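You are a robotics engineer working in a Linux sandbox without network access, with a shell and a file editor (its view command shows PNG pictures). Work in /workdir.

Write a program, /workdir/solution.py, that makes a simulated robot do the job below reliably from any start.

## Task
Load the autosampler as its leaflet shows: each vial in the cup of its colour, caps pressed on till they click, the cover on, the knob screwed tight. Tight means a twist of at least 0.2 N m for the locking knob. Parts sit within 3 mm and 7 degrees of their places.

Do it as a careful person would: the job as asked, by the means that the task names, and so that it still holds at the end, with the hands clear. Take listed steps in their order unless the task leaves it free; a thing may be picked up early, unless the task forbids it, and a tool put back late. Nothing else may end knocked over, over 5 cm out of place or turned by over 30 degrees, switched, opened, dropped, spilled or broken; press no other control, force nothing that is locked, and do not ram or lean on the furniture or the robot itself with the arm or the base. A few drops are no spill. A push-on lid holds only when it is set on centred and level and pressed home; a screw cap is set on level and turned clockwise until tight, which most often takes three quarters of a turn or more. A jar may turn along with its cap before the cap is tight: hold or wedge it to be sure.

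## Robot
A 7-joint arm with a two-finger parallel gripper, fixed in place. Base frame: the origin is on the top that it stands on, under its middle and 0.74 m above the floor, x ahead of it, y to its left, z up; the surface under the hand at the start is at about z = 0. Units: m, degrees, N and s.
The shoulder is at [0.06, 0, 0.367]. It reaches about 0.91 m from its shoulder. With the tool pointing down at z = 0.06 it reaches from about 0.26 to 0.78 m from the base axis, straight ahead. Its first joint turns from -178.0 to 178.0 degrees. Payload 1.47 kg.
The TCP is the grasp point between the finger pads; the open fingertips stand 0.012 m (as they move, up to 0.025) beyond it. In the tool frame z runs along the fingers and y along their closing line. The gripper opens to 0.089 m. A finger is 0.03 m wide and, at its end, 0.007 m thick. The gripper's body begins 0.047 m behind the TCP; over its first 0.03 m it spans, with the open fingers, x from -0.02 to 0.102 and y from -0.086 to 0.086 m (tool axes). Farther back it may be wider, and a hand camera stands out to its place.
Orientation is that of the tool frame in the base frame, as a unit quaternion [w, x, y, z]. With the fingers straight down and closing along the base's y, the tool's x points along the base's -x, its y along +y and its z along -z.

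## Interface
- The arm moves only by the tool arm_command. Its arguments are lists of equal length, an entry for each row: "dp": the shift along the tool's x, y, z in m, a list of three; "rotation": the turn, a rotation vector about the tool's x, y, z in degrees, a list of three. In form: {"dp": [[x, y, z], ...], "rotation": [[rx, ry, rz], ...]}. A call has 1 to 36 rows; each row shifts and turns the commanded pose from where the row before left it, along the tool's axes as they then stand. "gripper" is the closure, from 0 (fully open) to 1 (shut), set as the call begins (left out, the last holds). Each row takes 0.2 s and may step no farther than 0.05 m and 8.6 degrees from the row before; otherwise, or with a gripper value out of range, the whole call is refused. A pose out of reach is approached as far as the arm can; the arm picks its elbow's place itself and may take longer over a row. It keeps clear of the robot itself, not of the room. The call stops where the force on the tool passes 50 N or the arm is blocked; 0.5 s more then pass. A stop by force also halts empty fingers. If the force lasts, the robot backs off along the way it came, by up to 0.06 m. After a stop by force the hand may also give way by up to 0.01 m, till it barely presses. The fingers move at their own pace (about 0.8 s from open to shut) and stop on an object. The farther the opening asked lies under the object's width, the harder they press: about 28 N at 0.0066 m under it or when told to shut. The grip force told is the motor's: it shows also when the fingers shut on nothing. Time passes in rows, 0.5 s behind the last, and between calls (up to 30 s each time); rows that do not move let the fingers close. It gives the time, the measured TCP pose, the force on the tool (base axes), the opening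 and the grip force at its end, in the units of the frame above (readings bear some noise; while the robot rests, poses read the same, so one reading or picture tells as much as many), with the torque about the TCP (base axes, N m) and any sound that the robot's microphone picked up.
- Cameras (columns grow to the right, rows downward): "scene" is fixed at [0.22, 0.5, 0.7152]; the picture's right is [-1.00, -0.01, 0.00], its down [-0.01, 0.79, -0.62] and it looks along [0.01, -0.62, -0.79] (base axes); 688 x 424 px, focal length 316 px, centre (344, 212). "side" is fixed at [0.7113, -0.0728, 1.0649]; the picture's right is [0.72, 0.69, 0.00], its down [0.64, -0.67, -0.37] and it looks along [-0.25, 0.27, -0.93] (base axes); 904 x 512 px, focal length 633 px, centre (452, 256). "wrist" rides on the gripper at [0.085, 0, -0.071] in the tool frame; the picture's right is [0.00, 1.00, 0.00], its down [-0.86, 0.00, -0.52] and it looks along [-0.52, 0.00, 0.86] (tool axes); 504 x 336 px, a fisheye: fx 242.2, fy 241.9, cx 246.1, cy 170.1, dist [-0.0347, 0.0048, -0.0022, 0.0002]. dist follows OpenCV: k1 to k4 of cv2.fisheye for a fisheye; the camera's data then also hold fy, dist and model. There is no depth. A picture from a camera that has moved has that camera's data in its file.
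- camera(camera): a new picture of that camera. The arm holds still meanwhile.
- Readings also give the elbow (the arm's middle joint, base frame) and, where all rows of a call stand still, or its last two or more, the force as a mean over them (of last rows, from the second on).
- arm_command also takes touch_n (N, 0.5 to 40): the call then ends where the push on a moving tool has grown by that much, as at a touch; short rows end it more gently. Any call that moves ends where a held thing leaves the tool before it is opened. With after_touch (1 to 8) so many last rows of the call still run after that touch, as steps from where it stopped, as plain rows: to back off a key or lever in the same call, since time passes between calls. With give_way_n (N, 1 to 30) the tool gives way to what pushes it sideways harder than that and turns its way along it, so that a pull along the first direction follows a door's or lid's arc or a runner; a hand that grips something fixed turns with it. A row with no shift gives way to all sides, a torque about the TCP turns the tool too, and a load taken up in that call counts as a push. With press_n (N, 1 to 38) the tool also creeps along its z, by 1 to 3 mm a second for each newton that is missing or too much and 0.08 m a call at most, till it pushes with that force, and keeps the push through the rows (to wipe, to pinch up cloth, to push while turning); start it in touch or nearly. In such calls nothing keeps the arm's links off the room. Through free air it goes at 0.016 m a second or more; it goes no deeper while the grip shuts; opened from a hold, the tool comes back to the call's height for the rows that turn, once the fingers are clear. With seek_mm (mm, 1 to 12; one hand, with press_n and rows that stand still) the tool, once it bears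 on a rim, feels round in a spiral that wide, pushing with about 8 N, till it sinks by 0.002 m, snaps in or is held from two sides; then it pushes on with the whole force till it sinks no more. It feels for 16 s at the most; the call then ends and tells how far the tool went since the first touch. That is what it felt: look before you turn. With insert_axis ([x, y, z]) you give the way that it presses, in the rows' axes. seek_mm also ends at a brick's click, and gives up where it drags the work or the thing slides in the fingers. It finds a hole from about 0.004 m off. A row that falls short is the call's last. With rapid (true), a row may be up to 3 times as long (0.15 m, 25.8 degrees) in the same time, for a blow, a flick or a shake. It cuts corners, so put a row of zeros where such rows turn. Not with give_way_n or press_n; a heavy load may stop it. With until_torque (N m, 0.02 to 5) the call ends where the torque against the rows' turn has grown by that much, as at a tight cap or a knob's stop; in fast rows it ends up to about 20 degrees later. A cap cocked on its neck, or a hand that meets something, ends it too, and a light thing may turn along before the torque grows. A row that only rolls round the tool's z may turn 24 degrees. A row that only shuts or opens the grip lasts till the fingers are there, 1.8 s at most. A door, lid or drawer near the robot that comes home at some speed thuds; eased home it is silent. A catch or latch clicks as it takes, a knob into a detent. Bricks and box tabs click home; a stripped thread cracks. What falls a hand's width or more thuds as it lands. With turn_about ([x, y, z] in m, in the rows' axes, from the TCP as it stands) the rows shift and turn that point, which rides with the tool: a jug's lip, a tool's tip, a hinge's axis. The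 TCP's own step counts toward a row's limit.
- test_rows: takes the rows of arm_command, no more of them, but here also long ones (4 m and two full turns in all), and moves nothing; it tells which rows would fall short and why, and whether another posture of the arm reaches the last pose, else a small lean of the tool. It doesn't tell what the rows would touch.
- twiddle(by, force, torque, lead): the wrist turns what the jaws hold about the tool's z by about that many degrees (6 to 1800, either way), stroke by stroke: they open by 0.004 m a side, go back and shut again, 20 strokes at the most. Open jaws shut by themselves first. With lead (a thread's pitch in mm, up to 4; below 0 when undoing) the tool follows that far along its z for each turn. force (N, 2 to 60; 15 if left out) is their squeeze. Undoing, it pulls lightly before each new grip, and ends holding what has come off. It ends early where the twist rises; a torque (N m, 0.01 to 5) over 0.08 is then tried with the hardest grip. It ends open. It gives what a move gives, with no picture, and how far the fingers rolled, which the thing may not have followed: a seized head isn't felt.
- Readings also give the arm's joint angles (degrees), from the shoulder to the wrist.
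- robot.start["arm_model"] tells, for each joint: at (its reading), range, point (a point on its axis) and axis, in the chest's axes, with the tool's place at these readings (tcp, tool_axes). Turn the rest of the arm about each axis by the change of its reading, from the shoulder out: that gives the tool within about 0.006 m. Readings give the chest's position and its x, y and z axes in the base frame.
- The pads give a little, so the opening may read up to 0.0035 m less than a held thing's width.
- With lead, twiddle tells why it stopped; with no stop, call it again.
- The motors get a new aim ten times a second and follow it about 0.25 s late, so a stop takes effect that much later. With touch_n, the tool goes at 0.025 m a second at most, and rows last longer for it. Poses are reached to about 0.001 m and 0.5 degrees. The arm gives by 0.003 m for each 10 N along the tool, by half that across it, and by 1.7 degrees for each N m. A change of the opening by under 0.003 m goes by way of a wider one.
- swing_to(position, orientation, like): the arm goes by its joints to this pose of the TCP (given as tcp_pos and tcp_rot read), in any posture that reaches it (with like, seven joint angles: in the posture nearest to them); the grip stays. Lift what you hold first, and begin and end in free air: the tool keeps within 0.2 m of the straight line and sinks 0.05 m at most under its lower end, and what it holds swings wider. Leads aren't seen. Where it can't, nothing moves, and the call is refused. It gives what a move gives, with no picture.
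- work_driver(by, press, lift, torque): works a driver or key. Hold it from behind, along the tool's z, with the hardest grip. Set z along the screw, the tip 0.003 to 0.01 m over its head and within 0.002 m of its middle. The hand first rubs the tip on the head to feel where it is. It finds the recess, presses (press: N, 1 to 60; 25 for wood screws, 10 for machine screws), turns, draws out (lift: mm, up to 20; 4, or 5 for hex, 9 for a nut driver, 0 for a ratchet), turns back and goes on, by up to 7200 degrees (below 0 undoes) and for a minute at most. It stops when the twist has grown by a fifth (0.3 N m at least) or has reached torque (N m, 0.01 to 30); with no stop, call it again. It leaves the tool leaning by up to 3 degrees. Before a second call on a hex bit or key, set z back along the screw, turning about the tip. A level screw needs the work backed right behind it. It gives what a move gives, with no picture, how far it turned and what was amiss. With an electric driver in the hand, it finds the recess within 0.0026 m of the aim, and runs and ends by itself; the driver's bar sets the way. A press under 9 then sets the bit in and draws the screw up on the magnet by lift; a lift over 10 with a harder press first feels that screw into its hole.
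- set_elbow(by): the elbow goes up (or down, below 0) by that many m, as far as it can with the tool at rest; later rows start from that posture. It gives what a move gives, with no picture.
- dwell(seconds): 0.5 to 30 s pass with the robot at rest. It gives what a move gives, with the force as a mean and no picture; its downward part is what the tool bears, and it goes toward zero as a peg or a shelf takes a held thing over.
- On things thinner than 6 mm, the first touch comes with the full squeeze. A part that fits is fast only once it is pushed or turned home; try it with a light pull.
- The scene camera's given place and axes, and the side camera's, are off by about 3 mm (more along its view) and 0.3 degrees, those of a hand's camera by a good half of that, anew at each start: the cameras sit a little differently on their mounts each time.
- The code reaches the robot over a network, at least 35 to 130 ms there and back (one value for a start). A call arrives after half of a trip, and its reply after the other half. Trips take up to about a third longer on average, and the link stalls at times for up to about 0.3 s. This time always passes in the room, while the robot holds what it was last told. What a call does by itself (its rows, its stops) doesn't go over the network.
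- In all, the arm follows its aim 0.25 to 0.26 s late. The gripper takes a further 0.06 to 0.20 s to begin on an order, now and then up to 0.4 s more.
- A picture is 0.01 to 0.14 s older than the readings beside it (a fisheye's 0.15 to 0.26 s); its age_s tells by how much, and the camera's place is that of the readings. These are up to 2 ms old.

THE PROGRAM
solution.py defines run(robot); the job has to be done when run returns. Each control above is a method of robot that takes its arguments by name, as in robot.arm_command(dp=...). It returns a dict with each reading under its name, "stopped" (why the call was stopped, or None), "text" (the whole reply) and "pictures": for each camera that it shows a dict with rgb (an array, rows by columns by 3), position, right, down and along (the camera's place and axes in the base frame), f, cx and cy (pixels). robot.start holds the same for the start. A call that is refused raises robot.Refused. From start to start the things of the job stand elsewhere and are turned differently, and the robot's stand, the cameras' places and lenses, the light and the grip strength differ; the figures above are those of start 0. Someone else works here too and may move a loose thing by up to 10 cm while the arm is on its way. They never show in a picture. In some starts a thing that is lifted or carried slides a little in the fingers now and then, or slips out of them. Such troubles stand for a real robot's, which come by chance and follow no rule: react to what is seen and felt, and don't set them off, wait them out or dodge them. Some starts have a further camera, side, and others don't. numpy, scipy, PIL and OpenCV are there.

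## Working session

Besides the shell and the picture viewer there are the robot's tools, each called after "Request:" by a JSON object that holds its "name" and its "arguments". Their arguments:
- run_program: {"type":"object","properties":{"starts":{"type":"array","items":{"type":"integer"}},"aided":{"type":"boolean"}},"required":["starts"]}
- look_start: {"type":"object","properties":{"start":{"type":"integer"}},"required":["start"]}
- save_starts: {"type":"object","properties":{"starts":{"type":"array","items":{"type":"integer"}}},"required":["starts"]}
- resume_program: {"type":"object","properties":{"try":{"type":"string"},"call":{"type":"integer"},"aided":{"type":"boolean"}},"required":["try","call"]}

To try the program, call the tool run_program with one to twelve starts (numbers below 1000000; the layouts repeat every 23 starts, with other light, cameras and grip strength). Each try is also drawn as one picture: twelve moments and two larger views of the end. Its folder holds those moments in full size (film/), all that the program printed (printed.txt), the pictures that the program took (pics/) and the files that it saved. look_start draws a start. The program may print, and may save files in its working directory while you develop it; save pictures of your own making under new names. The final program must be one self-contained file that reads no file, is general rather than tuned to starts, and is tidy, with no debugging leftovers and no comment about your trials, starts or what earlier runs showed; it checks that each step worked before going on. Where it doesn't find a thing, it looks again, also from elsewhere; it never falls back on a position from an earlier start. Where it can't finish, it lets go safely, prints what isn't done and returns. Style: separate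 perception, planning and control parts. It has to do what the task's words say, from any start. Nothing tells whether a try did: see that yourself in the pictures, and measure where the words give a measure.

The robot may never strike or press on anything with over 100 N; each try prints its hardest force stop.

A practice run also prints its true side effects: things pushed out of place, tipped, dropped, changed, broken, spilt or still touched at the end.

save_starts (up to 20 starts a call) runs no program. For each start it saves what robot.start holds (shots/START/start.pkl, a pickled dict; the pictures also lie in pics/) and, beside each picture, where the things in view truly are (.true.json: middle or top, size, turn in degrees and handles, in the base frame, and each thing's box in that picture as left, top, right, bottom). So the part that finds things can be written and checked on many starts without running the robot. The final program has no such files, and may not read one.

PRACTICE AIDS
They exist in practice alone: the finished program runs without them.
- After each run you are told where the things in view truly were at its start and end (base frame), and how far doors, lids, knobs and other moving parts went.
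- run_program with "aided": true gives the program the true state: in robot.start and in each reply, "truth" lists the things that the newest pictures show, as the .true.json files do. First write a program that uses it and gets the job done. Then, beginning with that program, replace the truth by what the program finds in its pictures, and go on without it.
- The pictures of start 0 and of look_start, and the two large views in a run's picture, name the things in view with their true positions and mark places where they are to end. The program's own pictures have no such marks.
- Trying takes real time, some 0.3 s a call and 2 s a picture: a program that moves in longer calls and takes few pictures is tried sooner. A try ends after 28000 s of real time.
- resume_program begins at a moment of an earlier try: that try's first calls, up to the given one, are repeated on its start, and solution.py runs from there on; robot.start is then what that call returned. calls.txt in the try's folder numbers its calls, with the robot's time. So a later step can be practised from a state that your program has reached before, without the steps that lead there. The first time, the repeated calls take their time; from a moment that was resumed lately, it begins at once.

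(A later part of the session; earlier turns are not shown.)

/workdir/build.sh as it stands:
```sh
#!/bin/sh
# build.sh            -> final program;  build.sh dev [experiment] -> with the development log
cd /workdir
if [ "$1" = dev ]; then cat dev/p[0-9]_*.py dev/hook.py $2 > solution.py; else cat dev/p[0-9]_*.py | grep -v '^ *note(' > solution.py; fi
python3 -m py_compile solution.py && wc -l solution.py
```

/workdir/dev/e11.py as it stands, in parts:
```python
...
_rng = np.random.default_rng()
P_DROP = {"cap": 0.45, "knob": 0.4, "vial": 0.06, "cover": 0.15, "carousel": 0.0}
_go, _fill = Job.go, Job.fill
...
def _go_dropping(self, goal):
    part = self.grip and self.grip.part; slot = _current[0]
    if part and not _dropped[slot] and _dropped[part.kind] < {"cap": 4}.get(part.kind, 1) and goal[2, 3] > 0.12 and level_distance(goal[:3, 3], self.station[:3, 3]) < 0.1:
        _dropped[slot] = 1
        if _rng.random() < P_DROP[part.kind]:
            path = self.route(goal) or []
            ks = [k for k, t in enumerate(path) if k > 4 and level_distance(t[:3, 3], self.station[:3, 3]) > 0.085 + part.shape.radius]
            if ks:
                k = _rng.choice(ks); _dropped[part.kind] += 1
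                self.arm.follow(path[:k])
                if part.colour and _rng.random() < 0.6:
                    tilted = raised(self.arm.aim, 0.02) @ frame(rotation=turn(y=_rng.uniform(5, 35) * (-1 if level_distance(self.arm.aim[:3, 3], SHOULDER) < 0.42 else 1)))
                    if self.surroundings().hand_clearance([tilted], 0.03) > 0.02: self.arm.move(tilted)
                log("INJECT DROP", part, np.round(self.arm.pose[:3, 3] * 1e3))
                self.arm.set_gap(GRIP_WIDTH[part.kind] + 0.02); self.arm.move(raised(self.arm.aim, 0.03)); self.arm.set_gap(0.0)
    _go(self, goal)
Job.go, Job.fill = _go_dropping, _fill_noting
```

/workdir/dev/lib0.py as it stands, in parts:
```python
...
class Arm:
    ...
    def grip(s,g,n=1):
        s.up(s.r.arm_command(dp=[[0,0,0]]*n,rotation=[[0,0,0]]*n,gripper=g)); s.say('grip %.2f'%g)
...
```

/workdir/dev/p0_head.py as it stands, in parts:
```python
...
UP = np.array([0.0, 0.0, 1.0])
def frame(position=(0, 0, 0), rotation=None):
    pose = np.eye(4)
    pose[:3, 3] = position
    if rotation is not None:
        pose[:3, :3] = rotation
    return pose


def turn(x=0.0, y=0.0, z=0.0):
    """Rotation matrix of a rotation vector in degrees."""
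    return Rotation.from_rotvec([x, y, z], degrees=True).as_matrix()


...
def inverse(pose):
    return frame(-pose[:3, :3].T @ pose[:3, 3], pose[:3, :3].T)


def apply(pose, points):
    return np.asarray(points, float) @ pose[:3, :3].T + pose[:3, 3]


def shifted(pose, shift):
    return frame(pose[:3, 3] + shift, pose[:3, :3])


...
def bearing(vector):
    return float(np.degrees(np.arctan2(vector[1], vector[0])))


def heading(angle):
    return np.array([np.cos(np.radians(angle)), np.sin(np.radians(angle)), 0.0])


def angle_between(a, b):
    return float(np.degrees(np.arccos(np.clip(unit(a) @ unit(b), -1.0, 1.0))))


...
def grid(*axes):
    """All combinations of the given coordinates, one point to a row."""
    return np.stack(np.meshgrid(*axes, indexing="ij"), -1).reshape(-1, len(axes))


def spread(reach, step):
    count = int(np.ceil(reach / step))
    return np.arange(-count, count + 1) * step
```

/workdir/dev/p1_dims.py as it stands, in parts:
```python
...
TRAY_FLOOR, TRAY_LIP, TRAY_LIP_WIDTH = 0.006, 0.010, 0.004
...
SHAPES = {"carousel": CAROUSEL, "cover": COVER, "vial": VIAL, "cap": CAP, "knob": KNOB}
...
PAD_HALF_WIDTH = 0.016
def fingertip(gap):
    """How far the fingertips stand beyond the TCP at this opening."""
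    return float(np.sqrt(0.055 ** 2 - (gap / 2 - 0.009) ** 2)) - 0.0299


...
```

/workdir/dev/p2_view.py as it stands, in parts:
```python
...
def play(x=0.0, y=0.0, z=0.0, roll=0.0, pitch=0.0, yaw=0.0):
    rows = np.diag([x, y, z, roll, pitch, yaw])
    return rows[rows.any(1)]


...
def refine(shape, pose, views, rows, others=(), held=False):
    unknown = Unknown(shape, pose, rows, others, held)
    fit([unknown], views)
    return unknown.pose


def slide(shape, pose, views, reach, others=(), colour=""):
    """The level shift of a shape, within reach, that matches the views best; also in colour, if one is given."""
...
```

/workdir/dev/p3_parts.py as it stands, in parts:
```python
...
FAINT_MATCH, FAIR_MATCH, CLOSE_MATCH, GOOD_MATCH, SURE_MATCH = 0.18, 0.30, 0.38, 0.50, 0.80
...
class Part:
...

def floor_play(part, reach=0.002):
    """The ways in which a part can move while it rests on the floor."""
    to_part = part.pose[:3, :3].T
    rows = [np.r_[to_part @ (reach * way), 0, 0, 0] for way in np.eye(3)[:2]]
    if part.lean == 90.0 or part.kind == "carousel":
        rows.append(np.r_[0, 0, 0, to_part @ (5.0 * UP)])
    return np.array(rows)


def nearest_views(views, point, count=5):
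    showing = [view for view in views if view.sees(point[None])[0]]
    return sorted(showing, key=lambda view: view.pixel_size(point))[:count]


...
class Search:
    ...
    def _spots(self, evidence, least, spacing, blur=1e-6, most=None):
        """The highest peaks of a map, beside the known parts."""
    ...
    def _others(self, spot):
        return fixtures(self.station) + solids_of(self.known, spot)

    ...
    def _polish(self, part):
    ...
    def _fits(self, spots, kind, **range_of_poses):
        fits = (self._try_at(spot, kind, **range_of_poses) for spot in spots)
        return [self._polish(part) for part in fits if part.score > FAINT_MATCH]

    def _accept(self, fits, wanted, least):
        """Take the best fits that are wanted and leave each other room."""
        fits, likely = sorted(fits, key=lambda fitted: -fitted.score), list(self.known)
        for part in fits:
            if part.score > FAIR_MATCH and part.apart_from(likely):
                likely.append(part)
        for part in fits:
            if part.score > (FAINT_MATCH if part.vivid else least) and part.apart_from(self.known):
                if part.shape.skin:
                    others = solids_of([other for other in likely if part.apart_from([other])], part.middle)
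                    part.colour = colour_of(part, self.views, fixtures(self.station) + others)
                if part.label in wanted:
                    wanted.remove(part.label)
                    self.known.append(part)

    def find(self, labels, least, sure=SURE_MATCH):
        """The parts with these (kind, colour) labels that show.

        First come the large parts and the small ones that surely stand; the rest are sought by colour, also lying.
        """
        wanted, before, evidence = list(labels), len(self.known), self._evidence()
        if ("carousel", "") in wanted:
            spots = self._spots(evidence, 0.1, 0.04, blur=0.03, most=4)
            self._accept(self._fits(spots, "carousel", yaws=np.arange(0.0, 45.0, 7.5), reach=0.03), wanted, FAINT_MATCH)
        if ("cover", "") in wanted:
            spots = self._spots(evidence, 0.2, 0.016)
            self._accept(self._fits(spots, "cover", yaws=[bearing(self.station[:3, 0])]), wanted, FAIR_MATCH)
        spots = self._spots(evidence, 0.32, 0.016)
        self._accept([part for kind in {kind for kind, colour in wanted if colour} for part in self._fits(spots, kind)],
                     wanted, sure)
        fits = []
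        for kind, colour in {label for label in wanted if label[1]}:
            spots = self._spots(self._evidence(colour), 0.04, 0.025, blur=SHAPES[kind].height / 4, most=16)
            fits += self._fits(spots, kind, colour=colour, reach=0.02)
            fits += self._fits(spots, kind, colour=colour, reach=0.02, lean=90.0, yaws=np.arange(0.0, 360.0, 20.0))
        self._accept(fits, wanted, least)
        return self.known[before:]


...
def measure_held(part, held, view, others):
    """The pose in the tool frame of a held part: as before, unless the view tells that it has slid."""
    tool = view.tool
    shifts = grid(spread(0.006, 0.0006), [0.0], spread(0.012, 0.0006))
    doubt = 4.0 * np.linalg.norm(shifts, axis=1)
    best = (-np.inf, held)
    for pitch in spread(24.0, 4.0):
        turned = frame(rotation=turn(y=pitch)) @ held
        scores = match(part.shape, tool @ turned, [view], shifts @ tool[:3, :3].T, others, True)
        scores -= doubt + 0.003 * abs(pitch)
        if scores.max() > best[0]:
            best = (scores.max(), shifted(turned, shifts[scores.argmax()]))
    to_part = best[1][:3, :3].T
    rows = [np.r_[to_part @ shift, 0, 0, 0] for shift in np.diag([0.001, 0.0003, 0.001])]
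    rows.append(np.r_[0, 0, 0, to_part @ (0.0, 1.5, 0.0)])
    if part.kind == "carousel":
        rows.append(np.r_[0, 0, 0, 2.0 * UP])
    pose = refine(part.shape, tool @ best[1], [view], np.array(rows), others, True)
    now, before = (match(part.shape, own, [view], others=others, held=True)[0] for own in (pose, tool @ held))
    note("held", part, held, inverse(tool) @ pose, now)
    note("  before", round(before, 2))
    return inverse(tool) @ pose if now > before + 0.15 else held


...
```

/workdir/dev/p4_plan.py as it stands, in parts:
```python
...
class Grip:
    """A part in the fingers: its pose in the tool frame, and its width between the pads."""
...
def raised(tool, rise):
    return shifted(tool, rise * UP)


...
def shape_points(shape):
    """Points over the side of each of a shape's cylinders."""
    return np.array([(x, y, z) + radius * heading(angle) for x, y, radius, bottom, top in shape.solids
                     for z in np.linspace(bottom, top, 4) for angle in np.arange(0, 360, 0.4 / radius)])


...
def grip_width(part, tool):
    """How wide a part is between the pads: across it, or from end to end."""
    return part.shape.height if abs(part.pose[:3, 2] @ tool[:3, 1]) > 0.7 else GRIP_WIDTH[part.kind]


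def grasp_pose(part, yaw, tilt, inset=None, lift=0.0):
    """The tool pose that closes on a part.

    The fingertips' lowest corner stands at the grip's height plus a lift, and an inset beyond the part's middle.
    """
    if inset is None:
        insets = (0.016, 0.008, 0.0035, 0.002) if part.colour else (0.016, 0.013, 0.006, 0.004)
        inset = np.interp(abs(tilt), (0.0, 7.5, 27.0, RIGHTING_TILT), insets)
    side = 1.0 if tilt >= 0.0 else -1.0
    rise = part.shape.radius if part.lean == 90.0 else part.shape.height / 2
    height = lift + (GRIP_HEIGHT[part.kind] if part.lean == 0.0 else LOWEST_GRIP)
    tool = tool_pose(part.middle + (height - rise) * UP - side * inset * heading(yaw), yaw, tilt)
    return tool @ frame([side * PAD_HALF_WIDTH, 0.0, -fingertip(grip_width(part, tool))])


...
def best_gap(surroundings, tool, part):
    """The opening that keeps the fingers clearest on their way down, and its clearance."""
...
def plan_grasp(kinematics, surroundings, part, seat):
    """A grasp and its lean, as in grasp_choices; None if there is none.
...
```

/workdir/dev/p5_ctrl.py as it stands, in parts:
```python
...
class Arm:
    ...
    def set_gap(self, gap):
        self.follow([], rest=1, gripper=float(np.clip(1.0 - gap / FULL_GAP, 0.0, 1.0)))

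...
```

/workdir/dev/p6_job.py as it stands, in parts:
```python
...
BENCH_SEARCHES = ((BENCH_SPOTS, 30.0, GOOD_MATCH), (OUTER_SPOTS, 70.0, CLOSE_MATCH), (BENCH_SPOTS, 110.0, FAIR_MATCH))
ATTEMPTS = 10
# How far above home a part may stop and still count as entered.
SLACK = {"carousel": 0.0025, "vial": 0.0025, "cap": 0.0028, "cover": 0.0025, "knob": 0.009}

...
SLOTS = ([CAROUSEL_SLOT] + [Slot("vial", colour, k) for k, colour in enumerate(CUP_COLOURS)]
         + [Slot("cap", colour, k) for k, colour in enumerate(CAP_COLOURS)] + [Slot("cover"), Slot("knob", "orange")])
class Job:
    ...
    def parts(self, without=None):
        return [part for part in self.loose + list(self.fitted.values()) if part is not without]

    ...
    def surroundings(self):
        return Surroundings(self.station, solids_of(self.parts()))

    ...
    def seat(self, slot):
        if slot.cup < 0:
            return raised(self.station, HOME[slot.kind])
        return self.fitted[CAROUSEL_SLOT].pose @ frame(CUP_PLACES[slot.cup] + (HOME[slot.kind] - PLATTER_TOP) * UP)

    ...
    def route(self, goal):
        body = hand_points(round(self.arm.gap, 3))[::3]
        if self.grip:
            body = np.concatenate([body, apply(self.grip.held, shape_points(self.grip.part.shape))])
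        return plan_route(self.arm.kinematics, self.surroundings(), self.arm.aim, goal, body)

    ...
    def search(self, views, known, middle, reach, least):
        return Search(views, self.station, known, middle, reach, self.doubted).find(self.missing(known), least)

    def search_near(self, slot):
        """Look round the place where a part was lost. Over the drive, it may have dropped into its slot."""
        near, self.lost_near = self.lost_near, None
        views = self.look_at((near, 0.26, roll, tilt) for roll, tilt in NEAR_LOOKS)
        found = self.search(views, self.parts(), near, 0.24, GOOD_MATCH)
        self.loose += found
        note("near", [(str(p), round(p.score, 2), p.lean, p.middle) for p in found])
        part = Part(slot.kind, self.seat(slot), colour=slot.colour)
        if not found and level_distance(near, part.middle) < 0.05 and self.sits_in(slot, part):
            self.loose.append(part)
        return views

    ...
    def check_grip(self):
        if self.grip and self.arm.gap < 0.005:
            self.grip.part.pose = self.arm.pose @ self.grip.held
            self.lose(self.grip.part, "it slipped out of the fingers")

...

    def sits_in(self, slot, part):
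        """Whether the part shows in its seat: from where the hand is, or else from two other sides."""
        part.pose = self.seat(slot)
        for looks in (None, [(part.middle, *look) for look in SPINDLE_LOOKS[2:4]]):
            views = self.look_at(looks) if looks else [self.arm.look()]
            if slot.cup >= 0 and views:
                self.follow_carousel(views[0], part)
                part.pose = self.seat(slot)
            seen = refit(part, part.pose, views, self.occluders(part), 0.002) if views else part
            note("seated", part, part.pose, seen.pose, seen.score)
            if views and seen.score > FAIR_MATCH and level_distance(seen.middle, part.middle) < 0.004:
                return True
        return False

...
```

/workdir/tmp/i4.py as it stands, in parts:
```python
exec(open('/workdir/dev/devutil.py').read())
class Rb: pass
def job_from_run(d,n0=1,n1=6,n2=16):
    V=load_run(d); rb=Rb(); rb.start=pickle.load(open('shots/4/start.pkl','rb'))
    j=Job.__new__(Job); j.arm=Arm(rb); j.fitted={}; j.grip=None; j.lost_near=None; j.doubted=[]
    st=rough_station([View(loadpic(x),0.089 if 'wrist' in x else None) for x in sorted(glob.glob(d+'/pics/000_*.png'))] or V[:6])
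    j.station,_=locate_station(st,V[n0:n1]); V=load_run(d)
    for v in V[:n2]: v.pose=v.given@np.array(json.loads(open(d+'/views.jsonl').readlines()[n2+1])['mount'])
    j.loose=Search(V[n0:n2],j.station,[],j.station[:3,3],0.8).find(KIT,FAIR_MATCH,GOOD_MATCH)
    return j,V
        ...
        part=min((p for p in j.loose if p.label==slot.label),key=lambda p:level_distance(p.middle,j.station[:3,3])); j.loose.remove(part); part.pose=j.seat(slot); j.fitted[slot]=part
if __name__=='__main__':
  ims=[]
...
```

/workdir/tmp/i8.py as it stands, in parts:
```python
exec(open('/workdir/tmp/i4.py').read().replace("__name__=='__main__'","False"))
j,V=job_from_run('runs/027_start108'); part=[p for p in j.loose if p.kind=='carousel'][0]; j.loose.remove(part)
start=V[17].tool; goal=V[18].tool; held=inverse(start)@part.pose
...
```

```bash
cd /workdir && export OMP_NUM_THREADS=1; cat > tmp/ed.py <<'EOF'
class F:
    def __init__(s,p): s.p='/workdir/dev/'+p; s.s=open(s.p).read()
    def rep(s,a,b):
        assert s.s.count(a)==1,(s.s.count(a),a); s.s=s.s.replace(a,b); open(s.p,'w').write(s.s); return s
    def between(s,a,b,new):
        i=s.s.index(a); k=s.s.index(b,i); s.s=s.s[:i]+new+s.s[k:]; open(s.p,'w').write(s.s); return s
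P0,P1,P2,P3,P4,P5,P6=[F(x) for x in ('p0_head.py','p1_dims.py','p2_view.py','p3_parts.py','p4_plan.py','p5_ctrl.py','p6_job.py')]
EOF
python3 - <<'EOF'
exec(open('tmp/ed.py').read())
P3.rep('''def floor_play(''','''def propped(shape, spot, slant, way, yaw):
    """Pose of a plate whose rim touches the tray toward a way, while its other side is propped up."""
    rise = TRAY_FLOOR + shape.radius * np.sin(np.radians(slant))
    return frame([spot[0], spot[1], rise], turn(*slant * heading(way + 90.0)) @ turn(z=yaw))


def floor_play(''')
P3.rep('''    def _accept(self''','''    def _propped_fits(self, spots, kind, yaws):
        """Fits of a large part that has come to rest on the drive or on a small part, or leans on one."""
        shape, fits = SHAPES[kind], []
        for spot in spots:
            views, others = nearest_views(self.views, spot + 0.03 * UP), self._others(spot)
            ways = bearing(spot - self.station[:3, 3]) + spread(45.0, 22.5)
            poses = [frame(spot + rise * UP, turn(z=yaw)) for rise, yaw in grid((0.006, 0.018), yaws)]
            poses += [propped(shape, spot, *angles) for angles in grid((12.0, 18.0, 24.0, 30.0), ways, yaws)]
            rough = [slide(shape, pose, views, 0.04, others) for pose in poses if views]
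            for pose, _ in sorted(rough, key=lambda found: -found[1])[:5]:
                for _ in range(3):
                    pose = refine(shape, pose, views, play(0.005, 0.005, 0.005, 5.0, 5.0, 5.0), others)
                fits.append(self._polish(Part(kind, pose)))
        return fits

    def _accept(self''')
P3.between('''        if ("carousel", "") in wanted:''','''        spots = self._spots(evidence, 0.32, 0.016)''','''        for kind, yaws, blur, reach, most in (("carousel", np.arange(0.0, 45.0, 7.5), 0.03, 0.03, 4),
                                              ("cover", [bearing(self.station[:3, 0])], 0.001, 0.012, 60)):
            if (kind, "") in wanted:
                spots = self._spots(evidence, 0.1, 1.33 * reach, blur, most)
                fits = self._fits(spots, kind, yaws=yaws, reach=reach)
                if not any(part.score > GOOD_MATCH for part in fits):
                    fits += [part for part in self._propped_fits(spots[:12], kind, yaws) if part.score > GOOD_MATCH]
                self._accept(fits, wanted, FAIR_MATCH)
''')
P4.rep('''    return tool @ frame([side * PAD_HALF_WIDTH, 0.0, -fingertip(grip_width(part, tool))])
''','''    if part.lean == 0.0:
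        slant = part.pose[:3, :3] @ turn(z=-bearing(part.pose[:3, 0]))
        tool = frame(part.middle, slant) @ shifted(tool, -part.middle)
    return tool @ frame([side * PAD_HALF_WIDTH, 0.0, -fingertip(grip_width(part, tool))])
''')
P6.rep('''            body = np.concatenate([body, apply(self.grip.held, shape_points(self.grip.part.shape))])
''','''            points = shape_points(self.grip.part.shape)
            sags = (0.0, SAG) if self.grip.part.kind == "carousel" else (0.0,)
            body = np.concatenate([body] + [apply(self.grip.held, points - sag * UP) for sag in sags])
''')
P6.rep('''ATTEMPTS = 10
''','''ATTEMPTS = 10
SAG = 0.025  # room left under the heavy carousel, in case it slides down in the fingers
''')
P3.rep('''spread(0.012, 0.0006))
    doubt''','''np.arange(-0.012, 0.028 if part.kind == "carousel" else 0.012, 0.0006))
    doubt''')
P3.rep('''    shifts = grid(spread(0.006, 0.0006), [0.0], np.arange(-0.012, 0.028 if part.kind == "carousel" else 0.012, 0.0006))''','''    farthest = 0.028 if part.kind == "carousel" else 0.012
    shifts = grid(spread(0.006, 0.0006), [0.0], np.arange(-0.012, farthest, 0.0006))''')
P6.rep('''self.sits_in(slot, part):
            self.loose.append(part)''','''self.sits_in(slot, part, GOOD_MATCH):
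            self.loose.append(part)''')
P6.rep("def sits_in(self, slot, part):","def sits_in(self, slot, part, least=FAIR_MATCH):")
P6.rep("if views and seen.score > FAIR_MATCH and","if views and seen.score > least and")
EOF
cat > tmp/i9.py <<'EOF'
exec(open('/workdir/tmp/i4.py').read().replace("__name__=='__main__'","False"))
j,V=job_from_run('runs/027_start108'); part=[p for p in j.loose if p.kind=='carousel'][0]; j.loose.remove(part)
for views in (V[19:22],V[19:35]):
    t=time.time(); found=j.search(views,j.parts(),j.station[:3,3],0.24,GOOD_MATCH)
    print('%.0fs'%(time.time()-t),[(str(p),p.score,p.middle,angle_between(p.pose[:3,2],UP),bearing(p.pose[:3,0])) for p in found])
p=found[0]; j.loose.append(p)
tool,lean=plan_grasp(j.arm.kinematics,j.surroundings(),p,j.seat(SLOTS[0])); print(tool,lean,inverse(tool)@p.pose,best_gap(j.surroundings(),tool,p))
j.loose.remove(p); j.grip=Grip(p,inverse(tool)@p.pose,0.0323); j.arm.aim=tool; j.arm.reading=dict(j.arm.reading,finger_gap=0.031)
for t in j.route(raised(j.seat(SLOTS[0])@inverse(j.grip.held),0.104))[::2]:
    q=t@j.grip.held; print(np.round(apply(inverse(j.station),q[:3,3])*1e3),round(angle_between(q[:3,2],UP)))
EOF
python3 tmp/i9.py; grep -h "^survey" runs/02[0-7]*/log.txt | grep -o "('c[ao][rv][a-z]*', [0-9.]*)" | sort | head
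```

```text
50s [('carousel', np.float64(0.8030881571717331), array([0.6864, 0.1774, 0.0667]), 23.05827967329075, -128.25710486692577)]
115s [('carousel', np.float64(0.8062596145271712), array([0.6863, 0.1773, 0.0669]), 22.927561003520605, -128.24377881752488)]
[[ 0.8664  0.4967 -0.0519  0.6931]
 [ 0.4841 -0.8609 -0.1566  0.1846]
 [-0.1225  0.1105 -0.9863  0.0935]
 [ 0.      0.      0.      1.    ]] None [[-0.8924  0.3696  0.2588 -0.0147]
 [ 0.3827  0.9239 -0.     -0.    ]
 [-0.2391  0.099  -0.9659  0.0597]
 [ 0.      0.      0.      1.    ]] (np.float64(0.049300000000000004), 0.007803607074871537)
[-98.  35.  40.] 23
[-98.  35.  52.] 23
[-98.  35.  71.] 23
[-98.  35. 103.] 23
[-98.  35. 143.] 23
[-93.  32. 162.] 21
[-77.  23. 182.] 17
[-44.  14. 219.] 10
[-18.   6. 205.] 4
[ -4.   1. 188.] 1
[  0.   0. 175.] 0
[  0.   0. 160.] 0
[  0.   0. 152.] 0
('cover', 0.9)
('cover', 0.9)
('cover', 0.92)
('cover', 0.92)
('cover', 0.92)
('cover', 0.93)
('cover', 0.94)
('cover', 0.94)
```

```bash
cd /workdir && export OMP_NUM_THREADS=1; python3 - <<'EOF'
exec(open('tmp/ed.py').read())
P3.between('''        for kind, yaws, blur, reach, most in''','''        spots = self._spots(evidence, 0.32, 0.016)''','''        if ("carousel", "") in wanted:
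            spots = self._spots(evidence, 0.1, 0.04, blur=0.03, most=4)
            self._accept(self._large_fits(spots, "carousel", np.arange(0.0, 45.0, 7.5), 0.03), wanted, FAIR_MATCH)
        if ("cover", "") in wanted:
            spots = self._spots(evidence, 0.2, 0.016)
            self._accept(self._large_fits(spots, "cover", [bearing(self.station[:3, 0])], 0.012), wanted, FAIR_MATCH)
''')
P3.rep('''    def _accept(self''','''    def _large_fits(self, spots, kind, yaws, reach):
        fits = self._fits(spots, kind, yaws=yaws, reach=reach)
        if not any(part.score > GOOD_MATCH for part in fits):
            fits += [part for part in self._propped_fits(spots[:12], kind, yaws) if part.score > GOOD_MATCH]
        return fits

    def _accept(self''')
EOF
python3 - <<'EOF'
p='/workdir/dev/e11.py'; s=open(p).read()
s=s.replace('''self.arm.set_gap(0.0)
''','''self.arm.set_gap(0.0)
                self.check_grip()
''').replace('"cover": 0.15, "carousel": 0.0','"cover": 0.4, "carousel": 0.4').replace("> 0.085 + part.shape.radius]","> (0.085 + part.shape.radius if part.colour else 0.095)]").replace("_rng.random() < 0.6","_rng.random() < 0.4")
open(p,'w').write(s)
EOF
python3 tmp/d1.py > tmp/d1.out; cut -c1-150 tmp/d1.out | awk '{print $1,$3,$(NF-5),$(NF-4),$(NF-3),$(NF-2),$(NF-1),$NF}' | tr '\n' ';'; sh build.sh dev dev/e11.py
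```

```text
1 28 min 0.59 miss [] bad [];0 38 min 0.39 miss [] bad [];2 28 min 0.53 miss [] bad [];3 28 min 0.60 miss [] bad [];4 37 min 0.40 miss [] bad [];5 33 min 0.41 miss [] bad [];7 27 min 0.59 miss [] bad [];6 39 min 0.32 miss [] bad [];8 29 min 0.56 miss [] bad [];9 25 min 0.51 miss [] bad [];10 25 min 0.58 miss [] bad [];11 27 min 0.50 miss [] bad [];12 28 min 0.52 miss [] bad [];13 36 min 0.40 miss [] bad [];15 26 min 0.57 miss [] bad [];14 40 min 0.40 miss [] bad [];16 23 min 0.55 miss [] bad [];17 20 min 0.52 miss [] bad [];18 18 min 0.52 miss [] bad [];19 33 min 0.32 miss [] bad [];20 28 min 0.56 miss [] bad [];21 24 min 0.51 miss [] bad [];22 24 min 0.57 miss [] bad [];1968 solution.py
```

```bash
cd /workdir && sh build.sh dev dev/e11.py && mkdir -p old/dev_028 && cp dev/*.py old/dev_028/ && ls runs | tail -4
```

```text
1968 solution.py
026_start54
027_start104
027_start108
027_start109
```

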